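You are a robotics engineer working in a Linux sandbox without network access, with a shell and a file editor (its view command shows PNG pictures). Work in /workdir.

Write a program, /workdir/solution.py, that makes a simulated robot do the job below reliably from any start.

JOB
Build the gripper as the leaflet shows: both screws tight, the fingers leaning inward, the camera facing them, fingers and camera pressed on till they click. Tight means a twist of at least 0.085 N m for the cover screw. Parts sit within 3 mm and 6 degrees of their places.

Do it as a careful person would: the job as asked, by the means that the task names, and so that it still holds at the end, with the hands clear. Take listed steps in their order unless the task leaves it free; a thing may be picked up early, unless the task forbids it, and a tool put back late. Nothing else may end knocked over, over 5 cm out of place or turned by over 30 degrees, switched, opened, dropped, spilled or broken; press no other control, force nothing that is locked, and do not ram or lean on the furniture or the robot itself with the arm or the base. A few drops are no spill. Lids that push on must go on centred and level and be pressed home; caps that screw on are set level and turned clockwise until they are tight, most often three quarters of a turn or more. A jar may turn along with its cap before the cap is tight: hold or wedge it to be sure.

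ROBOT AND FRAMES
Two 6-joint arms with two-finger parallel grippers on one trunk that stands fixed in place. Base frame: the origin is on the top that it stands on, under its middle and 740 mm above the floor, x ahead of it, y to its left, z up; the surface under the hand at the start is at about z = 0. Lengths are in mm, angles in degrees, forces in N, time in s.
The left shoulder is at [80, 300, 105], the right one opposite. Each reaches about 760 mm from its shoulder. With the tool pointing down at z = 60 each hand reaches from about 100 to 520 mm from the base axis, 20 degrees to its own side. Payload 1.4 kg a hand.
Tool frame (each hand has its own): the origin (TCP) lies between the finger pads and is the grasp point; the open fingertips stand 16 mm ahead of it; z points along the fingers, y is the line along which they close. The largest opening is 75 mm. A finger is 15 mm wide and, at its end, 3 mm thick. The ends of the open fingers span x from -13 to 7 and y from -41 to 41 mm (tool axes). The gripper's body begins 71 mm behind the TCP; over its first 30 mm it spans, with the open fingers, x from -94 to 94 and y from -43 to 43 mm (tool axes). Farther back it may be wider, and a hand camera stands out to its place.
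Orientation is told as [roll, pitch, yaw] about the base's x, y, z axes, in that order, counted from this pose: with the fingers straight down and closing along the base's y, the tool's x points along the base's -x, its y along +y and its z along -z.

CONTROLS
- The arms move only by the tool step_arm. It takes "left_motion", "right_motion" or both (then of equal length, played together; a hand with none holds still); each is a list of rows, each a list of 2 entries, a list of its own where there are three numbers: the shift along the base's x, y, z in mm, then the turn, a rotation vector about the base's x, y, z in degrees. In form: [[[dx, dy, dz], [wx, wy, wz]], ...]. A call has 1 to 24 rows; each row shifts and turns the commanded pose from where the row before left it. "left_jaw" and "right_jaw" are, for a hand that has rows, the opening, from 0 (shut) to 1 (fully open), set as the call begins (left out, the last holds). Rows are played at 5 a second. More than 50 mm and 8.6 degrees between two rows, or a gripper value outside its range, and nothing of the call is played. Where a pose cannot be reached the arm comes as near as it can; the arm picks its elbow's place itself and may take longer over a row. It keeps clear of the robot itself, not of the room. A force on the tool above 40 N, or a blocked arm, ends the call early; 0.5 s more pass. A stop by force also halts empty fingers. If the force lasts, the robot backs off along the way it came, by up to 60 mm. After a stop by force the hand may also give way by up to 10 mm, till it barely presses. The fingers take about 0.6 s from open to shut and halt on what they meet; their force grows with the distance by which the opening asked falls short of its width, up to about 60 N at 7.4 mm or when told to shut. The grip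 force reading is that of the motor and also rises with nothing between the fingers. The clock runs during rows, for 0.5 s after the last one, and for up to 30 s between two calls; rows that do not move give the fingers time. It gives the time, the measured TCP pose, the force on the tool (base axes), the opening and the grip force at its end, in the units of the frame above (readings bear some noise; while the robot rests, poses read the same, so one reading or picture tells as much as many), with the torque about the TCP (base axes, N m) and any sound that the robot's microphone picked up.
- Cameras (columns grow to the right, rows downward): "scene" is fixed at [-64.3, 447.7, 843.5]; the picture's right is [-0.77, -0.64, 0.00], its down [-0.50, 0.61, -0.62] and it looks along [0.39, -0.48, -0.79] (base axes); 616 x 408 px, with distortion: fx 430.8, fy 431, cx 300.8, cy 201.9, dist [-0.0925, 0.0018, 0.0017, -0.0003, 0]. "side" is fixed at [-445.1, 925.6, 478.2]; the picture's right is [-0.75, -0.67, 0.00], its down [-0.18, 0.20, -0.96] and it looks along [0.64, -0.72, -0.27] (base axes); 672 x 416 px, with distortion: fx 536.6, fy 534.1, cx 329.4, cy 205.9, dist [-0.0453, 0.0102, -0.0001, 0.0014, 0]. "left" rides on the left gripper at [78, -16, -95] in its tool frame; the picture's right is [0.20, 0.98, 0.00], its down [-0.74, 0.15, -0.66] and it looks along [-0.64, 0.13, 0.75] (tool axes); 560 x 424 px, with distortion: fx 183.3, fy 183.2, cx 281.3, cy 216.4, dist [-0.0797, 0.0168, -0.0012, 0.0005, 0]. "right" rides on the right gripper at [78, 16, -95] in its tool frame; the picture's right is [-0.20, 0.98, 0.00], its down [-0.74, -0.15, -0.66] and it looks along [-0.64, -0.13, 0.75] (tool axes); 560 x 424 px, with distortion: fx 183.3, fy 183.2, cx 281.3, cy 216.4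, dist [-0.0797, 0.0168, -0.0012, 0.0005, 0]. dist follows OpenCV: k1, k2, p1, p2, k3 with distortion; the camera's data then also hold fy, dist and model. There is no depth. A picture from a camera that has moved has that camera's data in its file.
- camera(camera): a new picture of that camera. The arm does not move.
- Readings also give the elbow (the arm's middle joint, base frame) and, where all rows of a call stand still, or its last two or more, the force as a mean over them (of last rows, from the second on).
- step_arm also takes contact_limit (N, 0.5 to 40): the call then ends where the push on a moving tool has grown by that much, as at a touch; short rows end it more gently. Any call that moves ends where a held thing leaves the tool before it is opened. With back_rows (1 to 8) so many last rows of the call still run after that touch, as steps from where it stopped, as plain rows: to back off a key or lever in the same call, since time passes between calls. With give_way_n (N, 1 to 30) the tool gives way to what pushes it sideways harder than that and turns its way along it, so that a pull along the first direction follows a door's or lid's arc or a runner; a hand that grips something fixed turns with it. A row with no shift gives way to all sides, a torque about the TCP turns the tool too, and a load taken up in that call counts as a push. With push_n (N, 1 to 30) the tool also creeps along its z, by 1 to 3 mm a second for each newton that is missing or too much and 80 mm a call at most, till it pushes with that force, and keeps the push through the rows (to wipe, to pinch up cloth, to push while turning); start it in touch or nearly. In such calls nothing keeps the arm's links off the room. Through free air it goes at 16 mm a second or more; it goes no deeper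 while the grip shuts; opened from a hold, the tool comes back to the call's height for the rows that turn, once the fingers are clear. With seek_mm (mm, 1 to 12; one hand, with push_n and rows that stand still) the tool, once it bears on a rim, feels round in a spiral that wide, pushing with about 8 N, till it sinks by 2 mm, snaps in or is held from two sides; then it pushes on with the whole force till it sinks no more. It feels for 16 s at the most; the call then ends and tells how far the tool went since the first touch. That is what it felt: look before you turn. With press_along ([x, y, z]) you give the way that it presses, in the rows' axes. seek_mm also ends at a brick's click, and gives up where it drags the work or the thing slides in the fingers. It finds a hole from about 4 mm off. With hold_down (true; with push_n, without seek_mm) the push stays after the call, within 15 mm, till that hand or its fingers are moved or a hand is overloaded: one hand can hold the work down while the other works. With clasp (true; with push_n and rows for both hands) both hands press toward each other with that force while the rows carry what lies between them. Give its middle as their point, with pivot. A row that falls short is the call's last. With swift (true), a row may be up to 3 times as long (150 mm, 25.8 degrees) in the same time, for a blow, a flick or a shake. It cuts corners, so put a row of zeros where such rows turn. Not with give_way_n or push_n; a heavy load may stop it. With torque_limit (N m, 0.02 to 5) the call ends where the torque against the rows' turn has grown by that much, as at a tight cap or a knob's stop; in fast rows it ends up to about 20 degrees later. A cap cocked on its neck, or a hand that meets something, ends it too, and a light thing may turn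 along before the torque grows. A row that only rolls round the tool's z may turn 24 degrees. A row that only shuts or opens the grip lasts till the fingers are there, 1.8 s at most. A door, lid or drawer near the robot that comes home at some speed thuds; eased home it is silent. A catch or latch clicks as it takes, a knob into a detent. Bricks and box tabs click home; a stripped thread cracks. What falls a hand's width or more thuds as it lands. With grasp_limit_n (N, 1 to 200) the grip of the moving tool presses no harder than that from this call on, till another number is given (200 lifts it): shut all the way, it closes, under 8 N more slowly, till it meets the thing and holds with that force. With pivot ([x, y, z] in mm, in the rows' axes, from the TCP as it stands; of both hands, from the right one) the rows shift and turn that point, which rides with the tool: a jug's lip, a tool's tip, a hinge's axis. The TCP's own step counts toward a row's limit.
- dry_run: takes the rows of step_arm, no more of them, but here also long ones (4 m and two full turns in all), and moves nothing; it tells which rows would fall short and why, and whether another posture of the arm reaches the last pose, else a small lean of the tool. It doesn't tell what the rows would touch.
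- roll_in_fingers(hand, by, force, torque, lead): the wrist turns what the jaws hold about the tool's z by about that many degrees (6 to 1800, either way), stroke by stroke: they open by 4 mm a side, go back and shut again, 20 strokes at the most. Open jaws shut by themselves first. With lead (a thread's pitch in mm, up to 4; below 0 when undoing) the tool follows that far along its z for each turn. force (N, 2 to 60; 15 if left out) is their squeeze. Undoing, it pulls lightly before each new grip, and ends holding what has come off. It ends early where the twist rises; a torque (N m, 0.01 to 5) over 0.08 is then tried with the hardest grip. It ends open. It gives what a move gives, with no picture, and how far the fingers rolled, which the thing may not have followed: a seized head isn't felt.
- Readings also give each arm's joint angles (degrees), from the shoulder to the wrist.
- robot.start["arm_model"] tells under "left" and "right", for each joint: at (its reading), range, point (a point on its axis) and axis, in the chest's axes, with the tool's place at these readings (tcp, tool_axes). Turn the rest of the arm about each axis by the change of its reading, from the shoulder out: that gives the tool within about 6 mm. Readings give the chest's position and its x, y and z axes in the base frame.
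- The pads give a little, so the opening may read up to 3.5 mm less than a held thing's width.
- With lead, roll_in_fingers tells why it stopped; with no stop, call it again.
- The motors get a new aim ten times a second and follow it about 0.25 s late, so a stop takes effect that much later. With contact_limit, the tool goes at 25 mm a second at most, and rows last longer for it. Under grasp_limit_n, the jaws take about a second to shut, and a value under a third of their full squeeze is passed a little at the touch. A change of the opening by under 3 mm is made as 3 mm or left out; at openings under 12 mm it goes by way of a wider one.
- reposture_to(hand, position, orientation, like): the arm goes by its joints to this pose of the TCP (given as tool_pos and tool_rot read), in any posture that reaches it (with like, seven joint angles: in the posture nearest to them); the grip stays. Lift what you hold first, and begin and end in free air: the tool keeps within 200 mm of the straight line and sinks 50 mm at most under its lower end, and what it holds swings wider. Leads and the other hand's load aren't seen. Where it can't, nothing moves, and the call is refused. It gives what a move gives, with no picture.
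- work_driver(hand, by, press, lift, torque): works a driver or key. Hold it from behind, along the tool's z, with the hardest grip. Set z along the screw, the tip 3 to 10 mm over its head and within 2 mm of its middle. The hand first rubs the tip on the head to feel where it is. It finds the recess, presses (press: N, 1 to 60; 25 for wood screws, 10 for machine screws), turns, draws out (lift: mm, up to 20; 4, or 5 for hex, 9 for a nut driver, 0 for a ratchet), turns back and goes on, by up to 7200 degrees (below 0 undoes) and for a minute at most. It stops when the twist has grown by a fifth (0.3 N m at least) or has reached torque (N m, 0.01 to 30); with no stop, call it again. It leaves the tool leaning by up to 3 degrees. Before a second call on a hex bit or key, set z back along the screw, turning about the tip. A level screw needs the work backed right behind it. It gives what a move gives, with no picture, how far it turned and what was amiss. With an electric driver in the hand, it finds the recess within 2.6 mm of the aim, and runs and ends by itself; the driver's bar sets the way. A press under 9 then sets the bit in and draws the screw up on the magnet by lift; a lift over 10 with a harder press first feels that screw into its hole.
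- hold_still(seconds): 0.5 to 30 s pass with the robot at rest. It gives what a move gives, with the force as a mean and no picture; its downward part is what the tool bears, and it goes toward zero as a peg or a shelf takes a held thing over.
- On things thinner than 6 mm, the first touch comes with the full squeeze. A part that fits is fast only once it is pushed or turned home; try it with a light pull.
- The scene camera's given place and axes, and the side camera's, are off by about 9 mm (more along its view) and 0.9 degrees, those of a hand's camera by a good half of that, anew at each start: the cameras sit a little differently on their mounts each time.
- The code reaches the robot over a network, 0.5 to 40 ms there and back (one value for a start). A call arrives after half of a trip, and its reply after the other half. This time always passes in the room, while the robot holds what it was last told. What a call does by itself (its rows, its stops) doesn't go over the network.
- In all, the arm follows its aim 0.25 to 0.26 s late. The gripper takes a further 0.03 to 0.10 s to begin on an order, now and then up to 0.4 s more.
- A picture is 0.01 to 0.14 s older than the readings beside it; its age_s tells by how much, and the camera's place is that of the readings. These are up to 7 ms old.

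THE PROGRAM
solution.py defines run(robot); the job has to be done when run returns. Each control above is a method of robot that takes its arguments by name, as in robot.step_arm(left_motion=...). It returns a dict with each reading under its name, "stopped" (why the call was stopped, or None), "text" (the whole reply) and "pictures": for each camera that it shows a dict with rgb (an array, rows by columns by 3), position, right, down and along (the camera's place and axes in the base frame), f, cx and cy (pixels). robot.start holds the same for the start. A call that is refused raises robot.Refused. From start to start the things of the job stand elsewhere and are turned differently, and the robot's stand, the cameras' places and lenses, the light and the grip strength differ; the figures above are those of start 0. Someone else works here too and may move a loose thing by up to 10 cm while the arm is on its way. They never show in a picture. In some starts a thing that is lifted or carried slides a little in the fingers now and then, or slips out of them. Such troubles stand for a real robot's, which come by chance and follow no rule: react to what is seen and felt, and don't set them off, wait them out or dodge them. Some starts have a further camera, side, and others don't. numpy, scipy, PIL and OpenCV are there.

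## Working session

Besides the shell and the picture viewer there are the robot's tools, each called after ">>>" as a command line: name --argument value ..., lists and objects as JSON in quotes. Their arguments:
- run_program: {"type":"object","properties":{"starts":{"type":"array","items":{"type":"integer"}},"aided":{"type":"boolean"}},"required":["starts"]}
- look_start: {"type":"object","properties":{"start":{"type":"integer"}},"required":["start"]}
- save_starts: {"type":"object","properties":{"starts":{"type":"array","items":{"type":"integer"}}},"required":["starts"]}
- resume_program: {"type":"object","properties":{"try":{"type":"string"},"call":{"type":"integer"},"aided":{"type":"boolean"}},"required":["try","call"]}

Start 0 reads:
time_s: 0.0
left_tool_pos: [397.7, 296.4, 124.1]
left_tool_rot: [-0.3, 0.7, -0.1]
left_contact_force: [0.2, 1.2, 0.6]
left_moment: [0.02, -0.01, 0.01]
left_opening: 74.9
left_grip_force: 0.0
left_joint angles: [0.4, 25.4, 0.0, 73.8, 81.5, 89.7, 0.4]
left_elbow: [193.1, 299.1, 344.0]
right_tool_pos: [398.3, -295.5, 129.0]
right_tool_rot: [0.7, 0.0, 0.0]
right_contact_force: [0.6, 0.0, -0.2]
right_moment: [0.0, -0.02, 0.01]
right_opening: 74.9
right_grip_force: 0.1
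right_joint angles: [0.4, 25.0, 0.0, 73.1, 82.0, 89.3, 0.4]
right_elbow: [192.1, -299.1, 343.9]
chest position: [-0.0, 0.1, 104.8]
chest axes: [[1.0, 0.0, 0.0], [0.0, 1.0, 0.0], [0.0, 0.0, 1.0]]
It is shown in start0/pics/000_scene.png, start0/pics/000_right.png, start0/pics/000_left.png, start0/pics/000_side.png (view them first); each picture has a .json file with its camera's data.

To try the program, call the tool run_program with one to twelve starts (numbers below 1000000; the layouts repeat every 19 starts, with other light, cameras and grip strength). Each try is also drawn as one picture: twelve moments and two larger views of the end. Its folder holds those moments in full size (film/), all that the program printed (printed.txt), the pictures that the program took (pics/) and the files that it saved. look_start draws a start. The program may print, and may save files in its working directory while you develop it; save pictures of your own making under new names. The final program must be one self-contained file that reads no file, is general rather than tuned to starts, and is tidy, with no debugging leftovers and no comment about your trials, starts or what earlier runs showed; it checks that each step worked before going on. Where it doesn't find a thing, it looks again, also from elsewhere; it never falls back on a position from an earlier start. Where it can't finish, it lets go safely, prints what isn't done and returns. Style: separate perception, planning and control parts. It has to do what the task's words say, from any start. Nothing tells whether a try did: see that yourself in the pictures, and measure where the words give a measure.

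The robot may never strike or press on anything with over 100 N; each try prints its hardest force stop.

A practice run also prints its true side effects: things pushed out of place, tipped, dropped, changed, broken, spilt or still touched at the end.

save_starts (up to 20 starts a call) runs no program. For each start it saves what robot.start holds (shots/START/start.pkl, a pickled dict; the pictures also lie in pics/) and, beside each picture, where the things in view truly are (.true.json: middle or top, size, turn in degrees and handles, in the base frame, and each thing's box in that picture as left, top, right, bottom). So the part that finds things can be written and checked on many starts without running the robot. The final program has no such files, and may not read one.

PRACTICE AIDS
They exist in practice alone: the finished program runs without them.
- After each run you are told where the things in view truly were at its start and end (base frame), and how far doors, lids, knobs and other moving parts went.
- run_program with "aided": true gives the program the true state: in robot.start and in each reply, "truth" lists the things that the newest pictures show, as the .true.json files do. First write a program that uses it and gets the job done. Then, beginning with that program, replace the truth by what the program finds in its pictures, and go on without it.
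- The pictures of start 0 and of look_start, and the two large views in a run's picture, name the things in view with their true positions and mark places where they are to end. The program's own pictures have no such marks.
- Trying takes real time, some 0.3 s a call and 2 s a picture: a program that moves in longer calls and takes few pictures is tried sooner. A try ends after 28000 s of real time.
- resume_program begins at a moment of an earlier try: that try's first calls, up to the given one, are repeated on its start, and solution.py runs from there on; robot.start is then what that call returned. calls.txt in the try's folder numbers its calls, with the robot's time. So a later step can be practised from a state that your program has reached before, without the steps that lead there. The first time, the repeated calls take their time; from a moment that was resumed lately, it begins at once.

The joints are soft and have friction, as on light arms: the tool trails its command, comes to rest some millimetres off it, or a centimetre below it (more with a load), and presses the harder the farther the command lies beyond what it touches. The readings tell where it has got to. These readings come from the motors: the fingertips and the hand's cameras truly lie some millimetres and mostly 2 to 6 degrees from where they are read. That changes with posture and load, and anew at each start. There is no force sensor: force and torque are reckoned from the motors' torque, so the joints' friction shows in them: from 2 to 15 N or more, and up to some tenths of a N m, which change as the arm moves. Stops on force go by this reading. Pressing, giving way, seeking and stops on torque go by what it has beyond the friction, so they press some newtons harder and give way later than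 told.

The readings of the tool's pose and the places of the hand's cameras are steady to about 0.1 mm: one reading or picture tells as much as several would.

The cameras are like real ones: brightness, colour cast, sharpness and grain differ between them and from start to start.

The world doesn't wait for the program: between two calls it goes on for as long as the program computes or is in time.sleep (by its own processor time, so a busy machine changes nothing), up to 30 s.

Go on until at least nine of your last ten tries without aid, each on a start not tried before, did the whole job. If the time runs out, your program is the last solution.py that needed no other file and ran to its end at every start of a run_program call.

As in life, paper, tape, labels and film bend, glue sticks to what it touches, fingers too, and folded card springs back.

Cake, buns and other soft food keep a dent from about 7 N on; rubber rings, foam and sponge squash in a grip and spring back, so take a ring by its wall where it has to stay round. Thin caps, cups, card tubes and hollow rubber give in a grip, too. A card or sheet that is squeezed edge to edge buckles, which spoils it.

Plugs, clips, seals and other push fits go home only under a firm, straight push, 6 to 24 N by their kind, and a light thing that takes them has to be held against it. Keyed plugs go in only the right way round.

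```bash
cd /workdir; ls -laR . | head -60; nproc; free -g; python3 -c "import numpy, scipy, cv2, PIL; print(numpy.__version__, scipy.__version__, cv2.__version__, PIL.__version__)"; python3 --version; pip list 2>/dev/null
```

```text
.:
total 16
drwxr-xr-x  4 agent agent 4096 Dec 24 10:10 .
drwxr-xr-x 22 root  root  4096 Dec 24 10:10 ..
drwxr-xr-x  2 agent agent 4096 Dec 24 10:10 pics
drwxr-xr-x  3 agent agent 4096 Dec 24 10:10 start0

./pics:
total 8
drwxr-xr-x 2 agent agent 4096 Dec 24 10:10 .
drwxr-xr-x 4 agent agent 4096 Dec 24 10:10 ..

./start0:
total 12
drwxr-xr-x 3 agent agent 4096 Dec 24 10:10 .
drwxr-xr-x 4 agent agent 4096 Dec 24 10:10 ..
drwxr-xr-x 2 agent agent 4096 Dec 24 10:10 pics

./start0/pics:
total 1384
drwxr-xr-x 2 agent agent   4096 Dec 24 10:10 .
drwxr-xr-x 3 agent agent   4096 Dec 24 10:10 ..
-rw-r--r-- 1 agent agent    275 Jan  1  1970 000_left.json
-rw-r--r-- 1 agent agent 313493 Jan  1  1970 000_left.png
-rw-r--r-- 1 agent agent    275 Jan  1  1970 000_right.json
-rw-r--r-- 1 agent agent 292039 Jan  1  1970 000_right.png
-rw-r--r-- 1 agent agent    274 Jan  1  1970 000_scene.json
-rw-r--r-- 1 agent agent 399675 Jan  1  1970 000_scene.png
-rw-r--r-- 1 agent agent    274 Jan  1  1970 000_side.json
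-rw-r--r-- 1 agent agent 379667 Jan  1  1970 000_side.png
2
               total        used        free      shared  buff/cache   available
Mem:               3           0           3           0           0           3
Swap:              0           0           0
2.3.5 1.16.1 4.12.0 12.3.0
Python 3.13.15
```

View /workdir/start0/pics/000_scene.png

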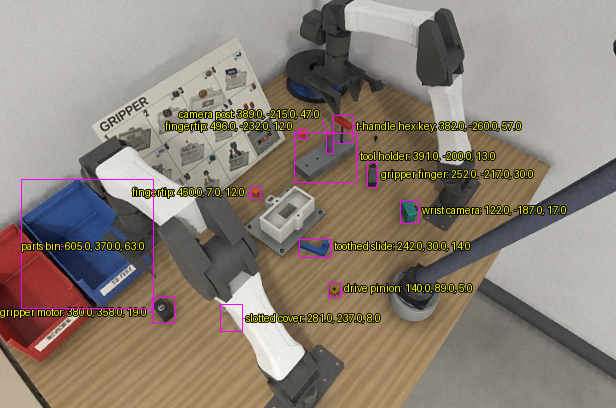

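View /workdir/start0/pics/000_right.png

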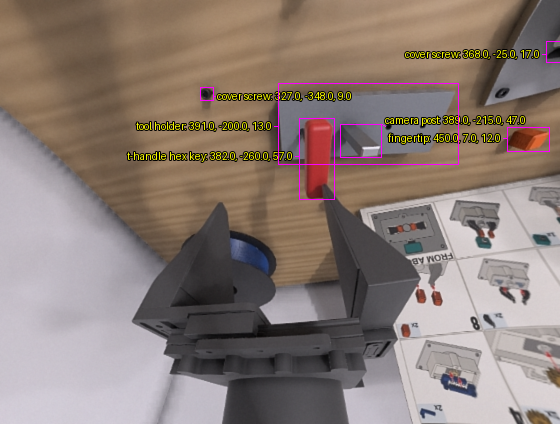

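View /workdir/start0/pics/000_left.png

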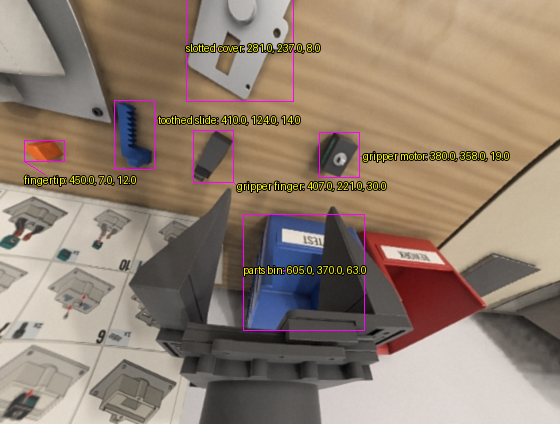

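View /workdir/start0/pics/000_side.png

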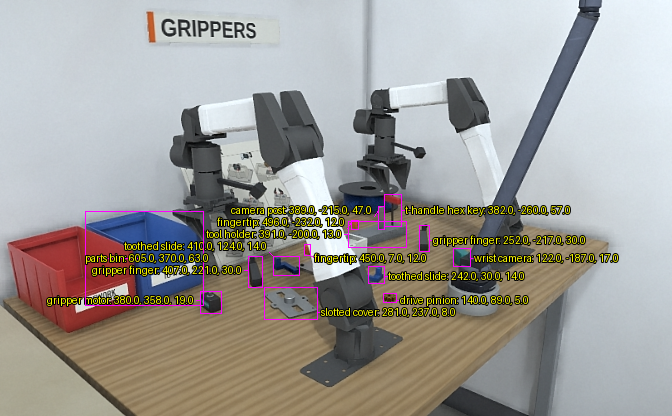

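>>> save_starts --starts '[0,1,2,3,4,5,6,7,8,9,10,11,12,13,14,15,16,17,18]'

```text
shots/0: start.pkl, pics/000_scene.true.json, pics/000_right.true.json, pics/000_left.true.json, pics/000_side.true.json
shots/1: start.pkl, pics/000_scene.true.json, pics/000_right.true.json, pics/000_left.true.json, pics/000_side.true.json
shots/2: start.pkl, pics/000_scene.true.json, pics/000_right.true.json, pics/000_left.true.json, pics/000_side.true.json
shots/3: start.pkl, pics/000_scene.true.json, pics/000_right.true.json, pics/000_left.true.json, pics/000_side.true.json
shots/4: start.pkl, pics/000_scene.true.json, pics/000_right.true.json, pics/000_left.true.json, pics/000_side.true.json
shots/5: start.pkl, pics/000_scene.true.json, pics/000_right.true.json, pics/000_left.true.json, pics/000_side.true.json
shots/6: start.pkl, pics/000_scene.true.json, pics/000_right.true.json, pics/000_left.true.json, pics/000_side.true.json
shots/7: start.pkl, pics/000_scene.true.json, pics/000_right.true.json, pics/000_left.true.json, pics/000_side.true.json
shots/8: start.pkl, pics/000_scene.true.json, pics/000_right.true.json, pics/000_left.true.json, pics/000_side.true.json
shots/9: start.pkl, pics/000_scene.true.json, pics/000_right.true.json, pics/000_left.true.json, pics/000_side.true.json
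shots/10: start.pkl, pics/000_scene.true.json, pics/000_right.true.json, pics/000_left.true.json, pics/000_side.true.json
shots/11: start.pkl, pics/000_scene.true.json, pics/000_right.true.json, pics/000_left.true.json, pics/000_side.true.json
shots/12: start.pkl, pics/000_scene.true.json, pics/000_right.true.json, pics/000_left.true.json, pics/000_side.true.json
shots/13: start.pkl, pics/000_scene.true.json, pics/000_right.true.json, pics/000_left.true.json, pics/000_side.true.json
shots/14: start.pkl, pics/000_scene.true.json, pics/000_right.true.json, pics/000_left.true.json, pics/000_side.true.json
shots/15: start.pkl, pics/000_scene.true.json, pics/000_right.true.json, pics/000_left.true.json, pics/000_side.true.json
shots/16: start.pkl, pics/000_scene.true.json, pics/000_right.true.json, pics/000_left.true.json, pics/000_side.true.json
shots/17: start.pkl, pics/000_scene.true.json, pics/000_right.true.json, pics/000_left.true.json, pics/000_side.true.json
shots/18: start.pkl, pics/000_scene.true.json, pics/000_right.true.json, pics/000_left.true.json, pics/000_side.true.json
```

```bash
cd /workdir; cat start0/pics/*.json; ls shots shots/0 shots/0/pics; cat shots/0/pics/*scene*.true.json
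```

```text
{"position": [321.4, 280.8, 219.9], "right": [-0.2016, 0.9795, -0.0023], "down": [0.7464, 0.1551, 0.6471], "along": [0.6342, 0.1287, -0.7623], "f": 183.3, "cx": 281.3, "cy": 216.4, "fy": 183.2, "dist": [-0.0797, 0.0168, -0.0012, 0.0005, 0], "model": "radial", "age_s": 0.032}{"position": [319.9, -281.0, 223.8], "right": [0.2038, 0.9789, 0.0109], "down": [0.7391, -0.1612, 0.6541], "along": [0.642, -0.1252, -0.7564], "f": 183.3, "cx": 281.3, "cy": 216.4, "fy": 183.2, "dist": [-0.0797, 0.0168, -0.0012, 0.0005, 0], "model": "radial", "age_s": 0.044}{"position": [-64.3, 447.7, 843.5], "right": [-0.7724, -0.6351, 0.0], "down": [-0.4991, 0.607, -0.6184], "along": [0.3928, -0.4777, -0.7858], "f": 430.8, "cx": 300.8, "cy": 201.9, "fy": 431.0, "dist": [-0.0925, 0.0018, 0.0017, -0.0003, 0], "model": "radial", "age_s": 0.082}{"position": [-445.1, 925.6, 478.2], "right": [-0.746, -0.6659, 0.0], "down": [-0.1776, 0.1989, -0.9638], "along": [0.6418, -0.719, -0.2667], "f": 536.6, "cx": 329.4, "cy": 205.9, "fy": 534.1, "dist": [-0.0453, 0.0102, -0.0001, 0.0014, 0], "model": "radial", "age_s": 0.079}shots:
0
1
10
11
12
13
14
15
16
17
18
2
3
4
5
6
7
8
9

shots/0:
pics
start.pkl

shots/0/pics:
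000_left.json
000_left.png
000_left.true.json
000_right.json
000_right.png
000_right.true.json
000_scene.json
000_scene.png
000_scene.true.json
000_side.json
000_side.png
000_side.true.json
{"time_s": 0.0, "things": [{"name": "gripper motor", "centre": [380.0, 358.0, 19.0], "size": [40.0, 24.0, 38.0], "yaw": -7.0, "tilt": 0, "foot_top_z": [0.0, 38.0], "box": [152, 297, 174, 323]}, {"name": "drive pinion", "centre": [140.0, 89.0, 5.0], "size": [28.0, 28.0, 9.0], "yaw": -9.0, "tilt": 0, "foot_top_z": [0.0, 9.0], "box": [328, 283, 340, 297]}, {"name": "toothed slide", "centre": [242.0, 30.0, 14.0], "size": [62.0, 32.0, 28.0], "yaw": -165.0, "tilt": 0, "foot_top_z": [0.0, 28.0], "box": [299, 239, 330, 257]}, {"name": "toothed slide", "centre": [410.0, 124.0, 14.0], "size": [62.0, 32.0, 28.0], "yaw": -12.0, "tilt": 0, "foot_top_z": [0.0, 28.0]}, {"name": "slotted cover", "centre": [281.0, 237.0, 8.0], "size": [124.0, 80.0, 16.0], "yaw": 162.0, "tilt": 0, "foot_top_z": [0.0, 16.0], "box": [220, 304, 242, 331]}, {"name": "fingertip", "centre": [450.0, 7.0, 12.0], "size": [14.0, 18.0, 23.0], "yaw": -83.0, "tilt": 0, "foot_top_z": [0.0, 23.0], "box": [251, 187, 260, 198]}, {"name": "fingertip", "centre": [496.0, -232.0, 12.0], "size": [14.0, 18.0, 23.0], "yaw": 116.0, "tilt": 0, "foot_top_z": [0.0, 23.0], "box": [299, 129, 306, 139]}, {"name": "camera post", "centre": [389.0, -215.0, 47.0], "size": [14.0, 8.0, 85.0], "yaw": -98.0, "tilt": 0, "foot_top_z": [4.0, 89.0], "box": [326, 132, 333, 153]}, {"name": "cover screw", "centre": [368.0, -25.0, 17.0], "size": [10.0, 10.0, 18.0], "yaw": -172.0, "tilt": 0, "foot_top_z": [8.0, 26.0]}, {"name": "cover screw", "centre": [327.0, -348.0, 9.0], "size": [10.0, 10.0, 18.0], "yaw": 89.0, "tilt": 0, "foot_top_z": [0.0, 18.0]}, {"name": "gripper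 finger", "centre": [407.0, 221.0, 30.0], "size": [34.0, 22.0, 60.0], "yaw": 158.0, "tilt": 0, "foot_top_z": [0.0, 60.0]}, {"name": "gripper finger", "centre": [252.0, -217.0, 30.0], "size": [34.0, 22.0, 60.0], "yaw": 128.0, "tilt": 0, "foot_top_z": [0.0, 60.0], "box": [367, 162, 377, 187]}, {"name": "wrist camera", "centre": [122.0, -187.0, 17.0], "size": [42.0, 32.0, 34.0], "yaw": -36.0, "tilt": 0, "foot_top_z": [0.0, 34.0], "box": [400, 200, 418, 223]}, {"name": "t-handle hex key", "centre": [382.0, -260.0, 57.0], "size": [16.0, 56.0, 106.0], "yaw": -98.0, "tilt": 2, "foot_top_z": [4.0, 110.0], "box": [333, 115, 352, 143]}, {"name": "tool holder", "centre": [391.0, -200.0, 13.0], "size": [170.0, 60.0, 26.0], "yaw": -98.0, "tilt": 0, "foot_top_z": [0.0, 26.0], "box": [294, 133, 356, 182]}, {"name": "parts bin", "centre": [605.0, 370.0, 63.0], "size": [150.0, 235.0, 125.0], "yaw": -90.0, "tilt": 0, "foot_top_z": [0.0, 125.0], "handles": [[491.0, 370.0, 65.0]], "box": [21, 179, 153, 308]}]}
```

```bash
cd /workdir; cat > show_true.py <<'E'
import json,glob,sys,pickle
for s in range(19):
    seen={}
    for f in glob.glob(f'shots/{s}/pics/*.true.json'):
        for t in json.load(open(f))['things']:
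            seen[(t['name'],tuple(t['centre']))]=t
    print('---',s)
    if s<2:
        for k,t in sorted(seen.items()): print('  ',{a:b for a,b in t.items() if a!='box'})
    else:
        print('; '.join(f"{t['name']} {[int(v) for v in t['centre']]} {t['yaw']:.0f}" for k,t in sorted(seen.items())))
d=pickle.load(open('shots/0/start.pkl','rb'))
for k,v in d.items():
    if k!='pictures': print(k,v)
E
python3 show_true.py
```

```text
--- 0
   {'name': 'camera post', 'centre': [389.0, -215.0, 47.0], 'size': [14.0, 8.0, 85.0], 'yaw': -98.0, 'tilt': 0, 'foot_top_z': [4.0, 89.0]}
   {'name': 'cover screw', 'centre': [327.0, -348.0, 9.0], 'size': [10.0, 10.0, 18.0], 'yaw': 89.0, 'tilt': 0, 'foot_top_z': [0.0, 18.0]}
   {'name': 'cover screw', 'centre': [368.0, -25.0, 17.0], 'size': [10.0, 10.0, 18.0], 'yaw': -172.0, 'tilt': 0, 'foot_top_z': [8.0, 26.0]}
   {'name': 'drive pinion', 'centre': [140.0, 89.0, 5.0], 'size': [28.0, 28.0, 9.0], 'yaw': -9.0, 'tilt': 0, 'foot_top_z': [0.0, 9.0]}
   {'name': 'fingertip', 'centre': [450.0, 7.0, 12.0], 'size': [14.0, 18.0, 23.0], 'yaw': -83.0, 'tilt': 0, 'foot_top_z': [0.0, 23.0]}
   {'name': 'fingertip', 'centre': [496.0, -232.0, 12.0], 'size': [14.0, 18.0, 23.0], 'yaw': 116.0, 'tilt': 0, 'foot_top_z': [0.0, 23.0]}
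   {'name': 'gripper finger', 'centre': [252.0, -217.0, 30.0], 'size': [34.0, 22.0, 60.0], 'yaw': 128.0, 'tilt': 0, 'foot_top_z': [0.0, 60.0]}
   {'name': 'gripper finger', 'centre': [407.0, 221.0, 30.0], 'size': [34.0, 22.0, 60.0], 'yaw': 158.0, 'tilt': 0, 'foot_top_z': [0.0, 60.0]}
   {'name': 'gripper motor', 'centre': [380.0, 358.0, 19.0], 'size': [40.0, 24.0, 38.0], 'yaw': -7.0, 'tilt': 0, 'foot_top_z': [0.0, 38.0]}
   {'name': 'parts bin', 'centre': [605.0, 370.0, 63.0], 'size': [150.0, 235.0, 125.0], 'yaw': -90.0, 'tilt': 0, 'foot_top_z': [0.0, 125.0], 'handles': [[491.0, 370.0, 65.0]]}
   {'name': 'slotted cover', 'centre': [281.0, 237.0, 8.0], 'size': [124.0, 80.0, 16.0], 'yaw': 162.0, 'tilt': 0, 'foot_top_z': [0.0, 16.0]}
   {'name': 't-handle hex key', 'centre': [382.0, -260.0, 57.0], 'size': [16.0, 56.0, 106.0], 'yaw': -98.0, 'tilt': 2, 'foot_top_z': [4.0, 110.0]}
   {'name': 'tool holder', 'centre': [391.0, -200.0, 13.0], 'size': [170.0, 60.0, 26.0], 'yaw': -98.0, 'tilt': 0, 'foot_top_z': [0.0, 26.0]}
   {'name': 'toothed slide', 'centre': [242.0, 30.0, 14.0], 'size': [62.0, 32.0, 28.0], 'yaw': -165.0, 'tilt': 0, 'foot_top_z': [0.0, 28.0]}
   {'name': 'toothed slide', 'centre': [410.0, 124.0, 14.0], 'size': [62.0, 32.0, 28.0], 'yaw': -12.0, 'tilt': 0, 'foot_top_z': [0.0, 28.0]}
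   {'name': 'wrist camera', 'centre': [122.0, -187.0, 17.0], 'size': [42.0, 32.0, 34.0], 'yaw': -36.0, 'tilt': 0, 'foot_top_z': [0.0, 34.0]}
--- 1
   {'name': 'camera post', 'centre': [502.0, -229.0, 47.0], 'size': [14.0, 8.0, 85.0], 'yaw': -91.0, 'tilt': 0, 'foot_top_z': [4.0, 89.0]}
   {'name': 'cover screw', 'centre': [488.0, 25.0, 9.0], 'size': [10.0, 10.0, 18.0], 'yaw': -18.0, 'tilt': 0, 'foot_top_z': [0.0, 18.0]}
   {'name': 'cover screw', 'centre': [508.0, -104.0, 9.0], 'size': [10.0, 10.0, 18.0], 'yaw': -31.0, 'tilt': 0, 'foot_top_z': [0.0, 18.0]}
   {'name': 'drive pinion', 'centre': [474.0, -42.0, 5.0], 'size': [28.0, 28.0, 9.0], 'yaw': -14.0, 'tilt': 0, 'foot_top_z': [0.0, 9.0]}
   {'name': 'fingertip', 'centre': [223.0, 34.0, 12.0], 'size': [14.0, 18.0, 23.0], 'yaw': -145.0, 'tilt': 0, 'foot_top_z': [0.0, 23.0]}
   {'name': 'fingertip', 'centre': [430.0, -146.0, 12.0], 'size': [14.0, 18.0, 23.0], 'yaw': -129.0, 'tilt': 0, 'foot_top_z': [0.0, 23.0]}
   {'name': 'gripper finger', 'centre': [356.0, -112.0, 30.0], 'size': [34.0, 22.0, 60.0], 'yaw': 120.0, 'tilt': 0, 'foot_top_z': [0.0, 60.0]}
   {'name': 'gripper finger', 'centre': [394.0, -331.0, 30.0], 'size': [34.0, 22.0, 60.0], 'yaw': 33.0, 'tilt': 0, 'foot_top_z': [0.0, 60.0]}
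   {'name': 'gripper motor', 'centre': [226.0, 126.0, 19.0], 'size': [40.0, 24.0, 38.0], 'yaw': -125.0, 'tilt': 0, 'foot_top_z': [0.0, 38.0]}
   {'name': 'parts bin', 'centre': [655.0, 370.0, 63.0], 'size': [150.0, 235.0, 125.0], 'yaw': -90.0, 'tilt': 0, 'foot_top_z': [0.0, 125.0], 'handles': [[541.0, 370.0, 65.0]]}
   {'name': 'slotted cover', 'centre': [274.0, 295.0, 8.0], 'size': [124.0, 80.0, 16.0], 'yaw': -170.0, 'tilt': 0, 'foot_top_z': [0.0, 16.0]}
   {'name': 't-handle hex key', 'centre': [501.0, -276.0, 57.0], 'size': [16.0, 56.0, 106.0], 'yaw': -91.0, 'tilt': 0, 'foot_top_z': [4.0, 110.0]}
   {'name': 'tool holder', 'centre': [502.0, -214.0, 13.0], 'size': [170.0, 60.0, 26.0], 'yaw': -91.0, 'tilt': 0, 'foot_top_z': [0.0, 26.0]}
   {'name': 'toothed slide', 'centre': [355.0, 155.0, 14.0], 'size': [62.0, 32.0, 28.0], 'yaw': 109.0, 'tilt': 0, 'foot_top_z': [0.0, 28.0]}
   {'name': 'toothed slide', 'centre': [470.0, 203.0, 14.0], 'size': [62.0, 32.0, 28.0], 'yaw': -128.0, 'tilt': 0, 'foot_top_z': [0.0, 28.0]}
   {'name': 'wrist camera', 'centre': [294.0, -245.0, 17.0], 'size': [42.0, 32.0, 34.0], 'yaw': 161.0, 'tilt': 0, 'foot_top_z': [0.0, 34.0]}
--- 2
camera post [451, -300, 47] -101; cover screw [266, 5, 9] 128; cover screw [393, -35, 17] -143; drive pinion [168, 183, 5] 70; fingertip [203, -40, 12] -174; fingertip [221, -131, 12] 75; gripper finger [254, -375, 30] 6; gripper finger [358, -214, 30] 37; gripper motor [220, 38, 19] 108; parts bin [605, 270, 63] -90; slotted cover [343, 227, 8] -91; t-handle hex key [442, -346, 57] -101; tool holder [454, -285, 13] -101; toothed slide [212, -194, 14] -164; toothed slide [376, 89, 14] 102; wrist camera [483, -80, 17] -74
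--- 3
camera post [481, -234, 47] -93; cover screw [350, -296, 9] 83; cover screw [508, 259, 9] 104; drive pinion [290, 217, 5] 26; fingertip [308, 48, 12] 179; fingertip [379, -150, 12] -171; gripper finger [212, 166, 30] 117; gripper finger [335, -81, 30] 128; gripper motor [249, 414, 19] -113; parts bin [655, 420, 63] -90; slotted cover [465, 215, 8] -92; t-handle hex key [478, -281, 57] -93; tool holder [481, -219, 13] -93; toothed slide [233, 87, 14] 12; toothed slide [367, 253, 14] 103; wrist camera [508, -14, 17] 66
--- 4
camera post [398, -206, 47] -101; cover screw [292, -38, 9] 134; cover screw [375, -74, 9] 177; drive pinion [265, 85, 5] 139; fingertip [240, 218, 12] -121; fingertip [243, -221, 12] 67; gripper finger [298, 155, 30] 72; gripper finger [505, -119, 30] 49; gripper motor [497, -56, 19] 82; parts bin [655, 370, 63] -90; slotted cover [405, 260, 8] -21; t-handle hex key [388, -251, 57] -101; tool holder [400, -191, 13] -101; toothed slide [147, 226, 14] -68; toothed slide [426, 137, 14] -96; wrist camera [187, -264, 17] 33
--- 5
camera post [438, -99, 47] -88; cover screw [255, -34, 9] 178; cover screw [522, 158, 9] 130; drive pinion [516, 225, 5] 94; filament spool [665, -350, 31] -71; fingertip [298, -24, 12] 150; fingertip [547, -190, 12] -90; gripper finger [191, 4, 30] -113; gripper finger [281, -192, 30] 98; gripper motor [513, 58, 19] -103; slotted cover [458, 448, 8] 86; t-handle hex key [440, -146, 57] -88; tool holder [438, -84, 13] -88; toothed slide [207, 246, 14] -34; toothed slide [466, 228, 14] -83; wrist camera [401, -229, 17] -139
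--- 6
camera post [359, -148, 47] -99; cover screw [156, 43, 9] 152; drive pinion [323, 359, 5] 151; filament spool [515, -400, 31] -71; fingertip [179, -257, 12] -5; fingertip [233, -141, 12] 83; gripper finger [-42, -155, 30] -156; gripper finger [106, -79, 30] 27; gripper motor [322, 78, 19] -133; parts bin [505, 420, 63] -90; slotted cover [351, 216, 8] 76; t-handle hex key [352, -195, 57] -99; tool holder [362, -133, 13] -99; toothed slide [189, 211, 14] 141; toothed slide [274, 431, 14] -11; wrist camera [191, -78, 17] -101
--- 7
camera post [506, -164, 47] -72; cover screw [444, -74, 9] -38; cover screw [472, -18, 9] -109; drive pinion [452, 331, 5] -118; fingertip [374, -199, 12] -107; fingertip [375, -161, 12] 94; gripper finger [239, -143, 30] 82; gripper finger [486, 92, 30] 120; gripper motor [303, -83, 19] -129; parts bin [655, 370, 63] -90; slotted cover [442, 221, 8] -76; t-handle hex key [521, -209, 57] -72; tool holder [502, -150, 13] -72; toothed slide [180, 22, 14] -115; toothed slide [239, 220, 14] 11; wrist camera [501, -286, 17] 93
--- 8
camera post [484, -90, 47] -76; cover screw [428, -15, 9] 124; cover screw [465, 126, 9] 98; drive pinion [433, 457, 5] -150; filament spool [665, -350, 31] -71; fingertip [457, 158, 12] 180; fingertip [524, 160, 12] 143; gripper finger [358, -6, 30] 135; gripper finger [491, 89, 30] 171; gripper motor [288, -33, 19] -169; slotted cover [483, 301, 8] -46; t-handle hex key [496, -136, 57] -76; tool holder [481, -75, 13] -76; toothed slide [215, 313, 14] 117; toothed slide [322, 326, 14] -57; wrist camera [169, -240, 17] -51
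--- 9
camera post [452, -229, 47] -91; cover screw [531, -107, 9] -20; cover screw [546, 144, 9] 122; drive pinion [418, 155, 5] -102; fingertip [349, -97, 12] -123; fingertip [383, -270, 12] -11; gripper finger [256, -216, 30] 42; gripper finger [411, -80, 30] -104; gripper motor [214, -104, 19] 26; parts bin [655, 370, 63] -90; slotted cover [505, 27, 8] -94; t-handle hex key [451, -276, 57] -91; tool holder [453, -214, 13] -91; toothed slide [125, 222, 14] -1; toothed slide [347, 236, 14] 64; wrist camera [266, 98, 17] 24
--- 10
camera post [435, -329, 47] -84; cover screw [206, -114, 9] 172; cover screw [354, -271, 9] -82; drive pinion [310, 279, 5] 120; fingertip [267, 101, 12] 58; fingertip [340, -353, 12] -116; gripper finger [260, -290, 30] -91; gripper finger [457, 16, 30] 137; gripper motor [495, -40, 19] -91; parts bin [605, 320, 63] -90; slotted cover [398, 154, 8] -92; t-handle hex key [441, -376, 57] -84; tool holder [434, -314, 13] -84; toothed slide [242, -42, 14] -7; toothed slide [276, 156, 14] 151; wrist camera [454, -137, 17] 67
--- 11
camera post [361, -135, 47] -116; cover screw [241, -98, 9] -81; cover screw [475, -236, 9] 55; drive pinion [472, 84, 5] 115; filament spool [665, -350, 31] -71; fingertip [252, 36, 12] 136; fingertip [306, 44, 12] -179; gripper finger [184, -3, 30] -53; gripper finger [266, 117, 30] 138; gripper motor [288, 181, 19] -135; slotted cover [442, 313, 8] -91; t-handle hex key [340, -177, 57] -116; tool holder [368, -121, 13] -116; toothed slide [240, 322, 14] -83; toothed slide [381, 463, 14] -39; wrist camera [252, -50, 17] -90
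--- 12
camera post [514, -49, 47] -80; cover screw [235, -22, 9] -128; cover screw [253, -67, 9] -9; drive pinion [364, 330, 5] -142; filament spool [665, -350, 31] -71; fingertip [260, -165, 12] -112; fingertip [500, -178, 12] -168; gripper finger [407, -240, 30] 180; gripper finger [432, 233, 30] -44; gripper motor [378, -10, 19] 89; slotted cover [280, 207, 8] 33; t-handle hex key [522, -95, 57] -80; tool holder [512, -34, 13] -80; toothed slide [395, 425, 14] -76; toothed slide [489, 354, 14] 177; wrist camera [390, -126, 17] -130
--- 13
camera post [411, -125, 47] -78; drive pinion [147, 215, 5] -37; filament spool [665, -400, 31] -71; fingertip [234, -237, 12] 169; fingertip [292, 128, 12] 19; gripper finger [272, 6, 30] -21; gripper finger [348, -364, 30] -44; gripper motor [478, 376, 19] 22; leaflet [623, 50, 133] -99; parts bin [655, 420, 63] -90; slotted cover [271, 382, 8] 34; t-handle hex key [420, -171, 57] -78; tool holder [408, -111, 13] -78; toothed slide [293, 205, 14] -126; toothed slide [391, 194, 14] 121; wrist camera [229, -176, 17] 163
--- 14
camera post [513, -170, 47] -84; cover screw [246, -225, 9] -9; cover screw [310, 191, 9] 122; drive pinion [286, 100, 5] 38; fingertip [264, -8, 12] -5; fingertip [316, -375, 12] -82; gripper finger [225, 140, 30] -126; gripper finger [397, -224, 30] 110; gripper motor [288, -99, 19] 96; parts bin [655, 370, 63] -90; slotted cover [367, 210, 8] -30; t-handle hex key [518, -216, 57] -84; tool holder [512, -155, 13] -84; toothed slide [199, 300, 14] 28; toothed slide [396, -131, 14] -179; wrist camera [270, -293, 17] 140
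--- 15
camera post [482, -230, 47] -89; cover screw [447, 148, 17] 62; cover screw [551, -198, 9] -118; drive pinion [274, -34, 5] 135; filament spool [665, -400, 31] -71; fingertip [310, 124, 12] 117; fingertip [430, 252, 12] -133; gripper finger [272, 41, 30] 75; gripper finger [361, -39, 30] 44; gripper motor [508, -63, 19] -71; slotted cover [330, 309, 8] 20; t-handle hex key [482, -277, 57] -89; tool holder [482, -215, 13] -89; toothed slide [280, 203, 14] 37; toothed slide [366, 175, 14] 162; wrist camera [360, -152, 17] -59
--- 16
camera post [460, -240, 47] -79; cover screw [239, -230, 9] 71; cover screw [254, -204, 9] -145; drive pinion [168, 127, 5] 101; fingertip [275, 42, 12] -22; fingertip [507, 4, 12] -36; gripper finger [378, 137, 30] 171; gripper finger [460, -441, 30] 150; gripper motor [262, -124, 19] 96; parts bin [655, 320, 63] -90; slotted cover [490, 97, 8] 83; t-handle hex key [469, -286, 57] -79; tool holder [457, -225, 13] -79; toothed slide [287, 114, 14] 110; toothed slide [317, 223, 14] -38; wrist camera [506, -93, 17] 33
--- 17
camera post [460, -120, 47] -102; cover screw [349, -76, 9] -120; drive pinion [510, 212, 5] 65; filament spool [665, -350, 31] -71; fingertip [464, 182, 12] 83; fingertip [551, -177, 12] -112; gripper finger [221, 69, 30] -80; gripper finger [379, -144, 30] -4; gripper motor [282, 116, 19] -153; parts bin [655, 470, 63] -90; slotted cover [453, 333, 8] 63; t-handle hex key [451, -166, 57] -102; tool holder [463, -105, 13] -102; toothed slide [228, 293, 14] -32; toothed slide [306, 494, 14] -145; wrist camera [321, 22, 17] 127
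--- 18
camera post [371, -400, 47] -86; cover screw [453, -195, 9] 7; drive pinion [147, -58, 5] -60; fingertip [142, -231, 12] -132; fingertip [467, -368, 12] 72; gripper finger [144, -168, 30] 78; gripper finger [437, -113, 30] -130; gripper motor [321, 88, 19] -54; parts bin [605, 270, 63] -90; parts bin [605, 430, 63] -88; slotted cover [334, 205, 8] 141; t-handle hex key [375, -447, 57] -86; tool holder [370, -386, 13] -86; toothed slide [194, 254, 14] -61; toothed slide [250, 23, 14] 98; wrist camera [289, -217, 17] 0
stopped None
text time_s: 0.0
left_tool_pos: [397.7, 296.4, 124.1]
left_tool_rot: [-0.3, 0.7, -0.1]
left_contact_force: [0.2, 1.2, 0.6]
left_moment: [0.02, -0.01, 0.01]
left_opening: 74.9
left_grip_force: 0.0
left_joint angles: [0.4, 25.4, 0.0, 73.8, 81.5, 89.7, 0.4]
left_elbow: [193.1, 299.1, 344.0]
right_tool_pos: [398.3, -295.5, 129.0]
right_tool_rot: [0.7, 0.0, 0.0]
right_contact_force: [0.6, 0.0, -0.2]
right_moment: [0.0, -0.02, 0.01]
right_opening: 74.9
right_grip_force: 0.1
right_joint angles: [0.4, 25.0, 0.0, 73.1, 82.0, 89.3, 0.4]
right_elbow: [192.1, -299.1, 343.9]
chest position: [-0.0, 0.1, 104.8]
chest axes: [[1.0, 0.0, 0.0], [0.0, 1.0, 0.0], [0.0, 0.0, 1.0]]
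time_s 0.0
left_tool_pos [397.7, 296.4, 124.1]
left_tool_rot [-0.3, 0.7, -0.1]
left_contact_force [0.2, 1.2, 0.6]
left_moment [0.02, -0.01, 0.01]
left_opening 74.9
left_grip_force 0.0
left_joint angles [0.4, 25.4, 0.0, 73.8, 81.5, 89.7, 0.4]
left_elbow [193.1, 299.1, 344.0]
right_tool_pos [398.3, -295.5, 129.0]
right_tool_rot [0.7, 0.0, 0.0]
right_contact_force [0.6, 0.0, -0.2]
right_moment [0.0, -0.02, 0.01]
right_opening 74.9
right_grip_force 0.1
right_joint angles [0.4, 25.0, 0.0, 73.1, 82.0, 89.3, 0.4]
right_elbow [192.1, -299.1, 343.9]
chest position [-0.0, 0.1, 104.8]
chest axes [[1.0, 0.0, 0.0], [0.0, 1.0, 0.0], [0.0, 0.0, 1.0]]
arm_model {'left': {'at': [0.43, 25.37, 0.0, 73.77, 81.52, 89.72, 0.37], 'range': [[-148.0, 173.0], [-88.0, 118.0], [0.0, 0.0], [2.0, 175.0], [-88.0, 88.0], [2.0, 178.0], [-118.0, 118.0]], 'point': [[60.0, 300.0, -40.9], [80.0, 299.8, 0.0], [80.0, 299.8, 0.0], [193.1, 299.0, 238.6], [444.5, 297.1, 258.9], [483.2, 296.8, 184.5], [443.3, 296.9, 149.6]], 'axis': [[0.0, 0.0, -1.0], [0.0075, 1.0, 0.0], [0.0, 0.0, 0.0], [0.0075, 1.0, 0.0], [0.0075, 1.0, 0.0], [0.9999, -0.0075, -0.0115], [0.0116, 0.0048, 0.9999]], 'slides': [False, False, False, False, False, False, False], 'tcp': [397.7, 296.4, 19.1], 'tool_axes': [[-0.9999, 0.0011, 0.0116], [0.001, 1.0, -0.0048], [-0.0116, -0.0048, -0.9999]]}, 'right': {'at': [0.38, 25.0, 0.0, 73.08, 81.95, 89.35, 0.41], 'range': [[-148.0, 173.0], [-88.0, 118.0], [0.0, 0.0], [2.0, 175.0], [-88.0, 88.0], [2.0, 178.0], [-118.0, 118.0]], 'point': [[60.0, -300.0, -40.9], [80.0, -299.8, 0.0], [80.0, -299.8, 0.0], [191.6, -299.1, 239.3], [442.6, -297.4, 264.3], [482.0, -297.2, 190.2], [442.5, -297.0, 155.0]], 'axis': [[0.0, 0.0, 1.0], [-0.0067, 1.0, 0.0], [0.0, 0.0, 0.0], [-0.0067, 1.0, 0.0], [-0.0067, 1.0, 0.0], [-1.0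, -0.0067, 0.0006], [-0.0007, 0.0113, -0.9999]], 'slides': [False, False, False, False, False, False, False], 'tcp': [398.4, -295.5, 24.0], 'tool_axes': [[-1.0, 0.0004, 0.0007], [0.0004, 0.9999, 0.0113], [-0.0007, 0.0113, -0.9999]]}}
```

```bash
cd /workdir; python3 -c "
from PIL import Image
im=Image.open('shots/0/pics/000_scene.png'); im.crop((80,20,440,330)).resize((1440,1240),Image.LANCZOS).save('/tmp/a.png')"
```

```text
(no output)
```

View /tmp/a.png

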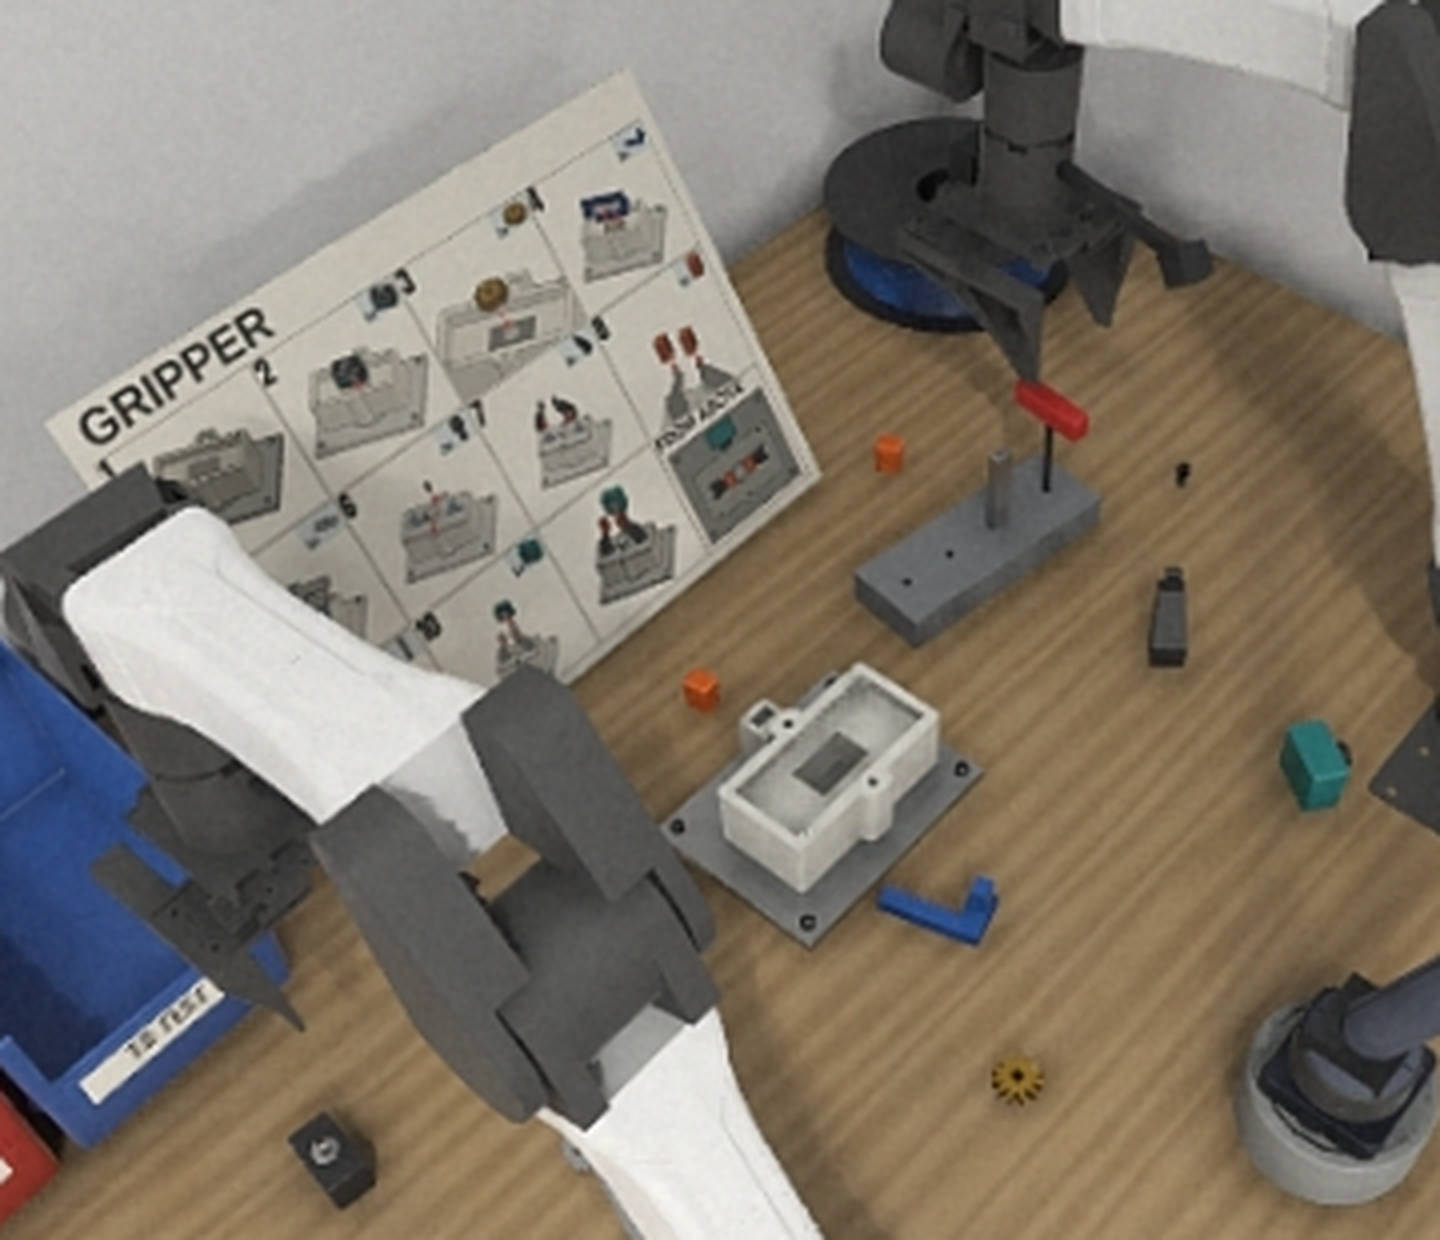

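```bash
cd /workdir; python3 -c "
from PIL import Image
for k,rng in enumerate([range(1,7),range(7,13),range(13,19)]):
    W=Image.new('RGB',(640*3,440*2))
    for i,s in enumerate(rng):
        im=Image.open(f'shots/{s}/pics/000_scene.png'); print(s,im.size)
        W.paste(im,(640*(i%3),440*(i//3)))
    W.save(f'/tmp/m{k}.png')
"; for s in 1 2 3 4 5; do cat shots/$s/pics/000_scene.json; echo; cat shots/$s/pics/000_left.json; echo; done
```

```text
1 (616, 408)
2 (616, 408)
3 (616, 408)
4 (616, 408)
5 (616, 408)
6 (616, 408)
7 (616, 408)
8 (616, 408)
9 (616, 408)
10 (616, 408)
11 (616, 408)
12 (616, 408)
13 (616, 408)
14 (616, 408)
15 (616, 408)
16 (616, 408)
17 (616, 408)
18 (616, 408)
{"position": [-100.3, 422.8, 812.3], "right": [-0.6753, -0.7376, 0.0], "down": [-0.5603, 0.513, -0.6503], "along": [0.4797, -0.4392, -0.7596], "f": 519.3, "cx": 300.8, "cy": 201.9, "fy": 519.6, "dist": [-0.0925, 0.0018, 0.0017, -0.0003, 0], "model": "radial", "age_s": 0.028}
{"position": [317.9, 280.9, 215.2], "right": [-0.2025, 0.9793, 0.0019], "down": [0.7574, 0.1553, 0.6342], "along": [0.6208, 0.1298, -0.7732], "f": 183.3, "cx": 281.3, "cy": 216.4, "fy": 183.2, "dist": [-0.0797, 0.0168, -0.0012, 0.0005, 0], "model": "radial", "age_s": 0.022}
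{"position": [-132.8, 425.9, 789.7], "right": [-0.7482, -0.6635, 0.0], "down": [-0.491, 0.5537, -0.6725], "along": [0.4462, -0.5032, -0.7401], "f": 493.7, "cx": 300.8, "cy": 201.9, "fy": 494.0, "dist": [-0.0925, 0.0018, 0.0017, -0.0003, 0], "model": "radial", "age_s": 0.029}
{"position": [320.4, 281.3, 221.4], "right": [-0.2042, 0.9789, -0.0007], "down": [0.749, 0.1567, 0.6438], "along": [0.6303, 0.131, -0.7652], "f": 183.3, "cx": 281.3, "cy": 216.4, "fy": 183.2, "dist": [-0.0797, 0.0168, -0.0012, 0.0005, 0], "model": "radial", "age_s": 0.03}
{"position": [521.0, 1227.6, 1330.5], "right": [-0.9704, 0.2415, 0.0], "down": [0.1725, 0.6933, -0.6997], "along": [-0.169, -0.679, -0.7144], "f": 519.3, "cx": 300.8, "cy": 201.9, "fy": 519.6, "dist": [-0.0925, 0.0018, 0.0017, -0.0003, 0], "model": "radial", "age_s": 0.067}
{"position": [320.3, 281.0, 212.5], "right": [-0.2032, 0.9791, -0.0024], "down": [0.7457, 0.1564, 0.6476], "along": [0.6345, 0.1298, -0.7619], "f": 183.3, "cx": 281.3, "cy": 216.4, "fy": 183.2, "dist": [-0.0797, 0.0168, -0.0012, 0.0005, 0], "model": "radial", "age_s": 0.038}
{"position": [-216.6, 443.1, 796.0], "right": [-0.7087, -0.7055, 0.0], "down": [-0.5175, 0.5199, -0.6796], "along": [0.4795, -0.4817, -0.7335], "f": 488.8, "cx": 300.8, "cy": 201.9, "fy": 489.1, "dist": [-0.0925, 0.0018, 0.0017, -0.0003, 0], "model": "radial", "age_s": 0.049}
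{"position": [320.1, 280.9, 220.4], "right": [-0.2032, 0.9791, -0.0016], "down": [0.7479, 0.1561, 0.6453], "along": [0.632, 0.1299, -0.764], "f": 183.3, "cx": 281.3, "cy": 216.4, "fy": 183.2, "dist": [-0.0797, 0.0168, -0.0012, 0.0005, 0], "model": "radial", "age_s": 0.027}
{"position": [106.3, 92.7, 1088.4], "right": [-0.0443, -0.999, 0.0], "down": [-0.9761, 0.0432, -0.2132], "along": [0.213, -0.0094, -0.977], "f": 519.3, "cx": 300.8, "cy": 201.9, "fy": 519.6, "dist": [-0.0925, 0.0018, 0.0017, -0.0003, 0], "model": "radial", "age_s": 0.108}
{"position": [321.1, 280.8, 212.5], "right": [-0.2023, 0.9793, -0.0034], "down": [0.7442, 0.1559, 0.6495], "along": [0.6365, 0.1288, -0.7604], "f": 183.3, "cx": 281.3, "cy": 216.4, "fy": 183.2, "dist": [-0.0797, 0.0168, -0.0012, 0.0005, 0], "model": "radial", "age_s": 0.017}
```

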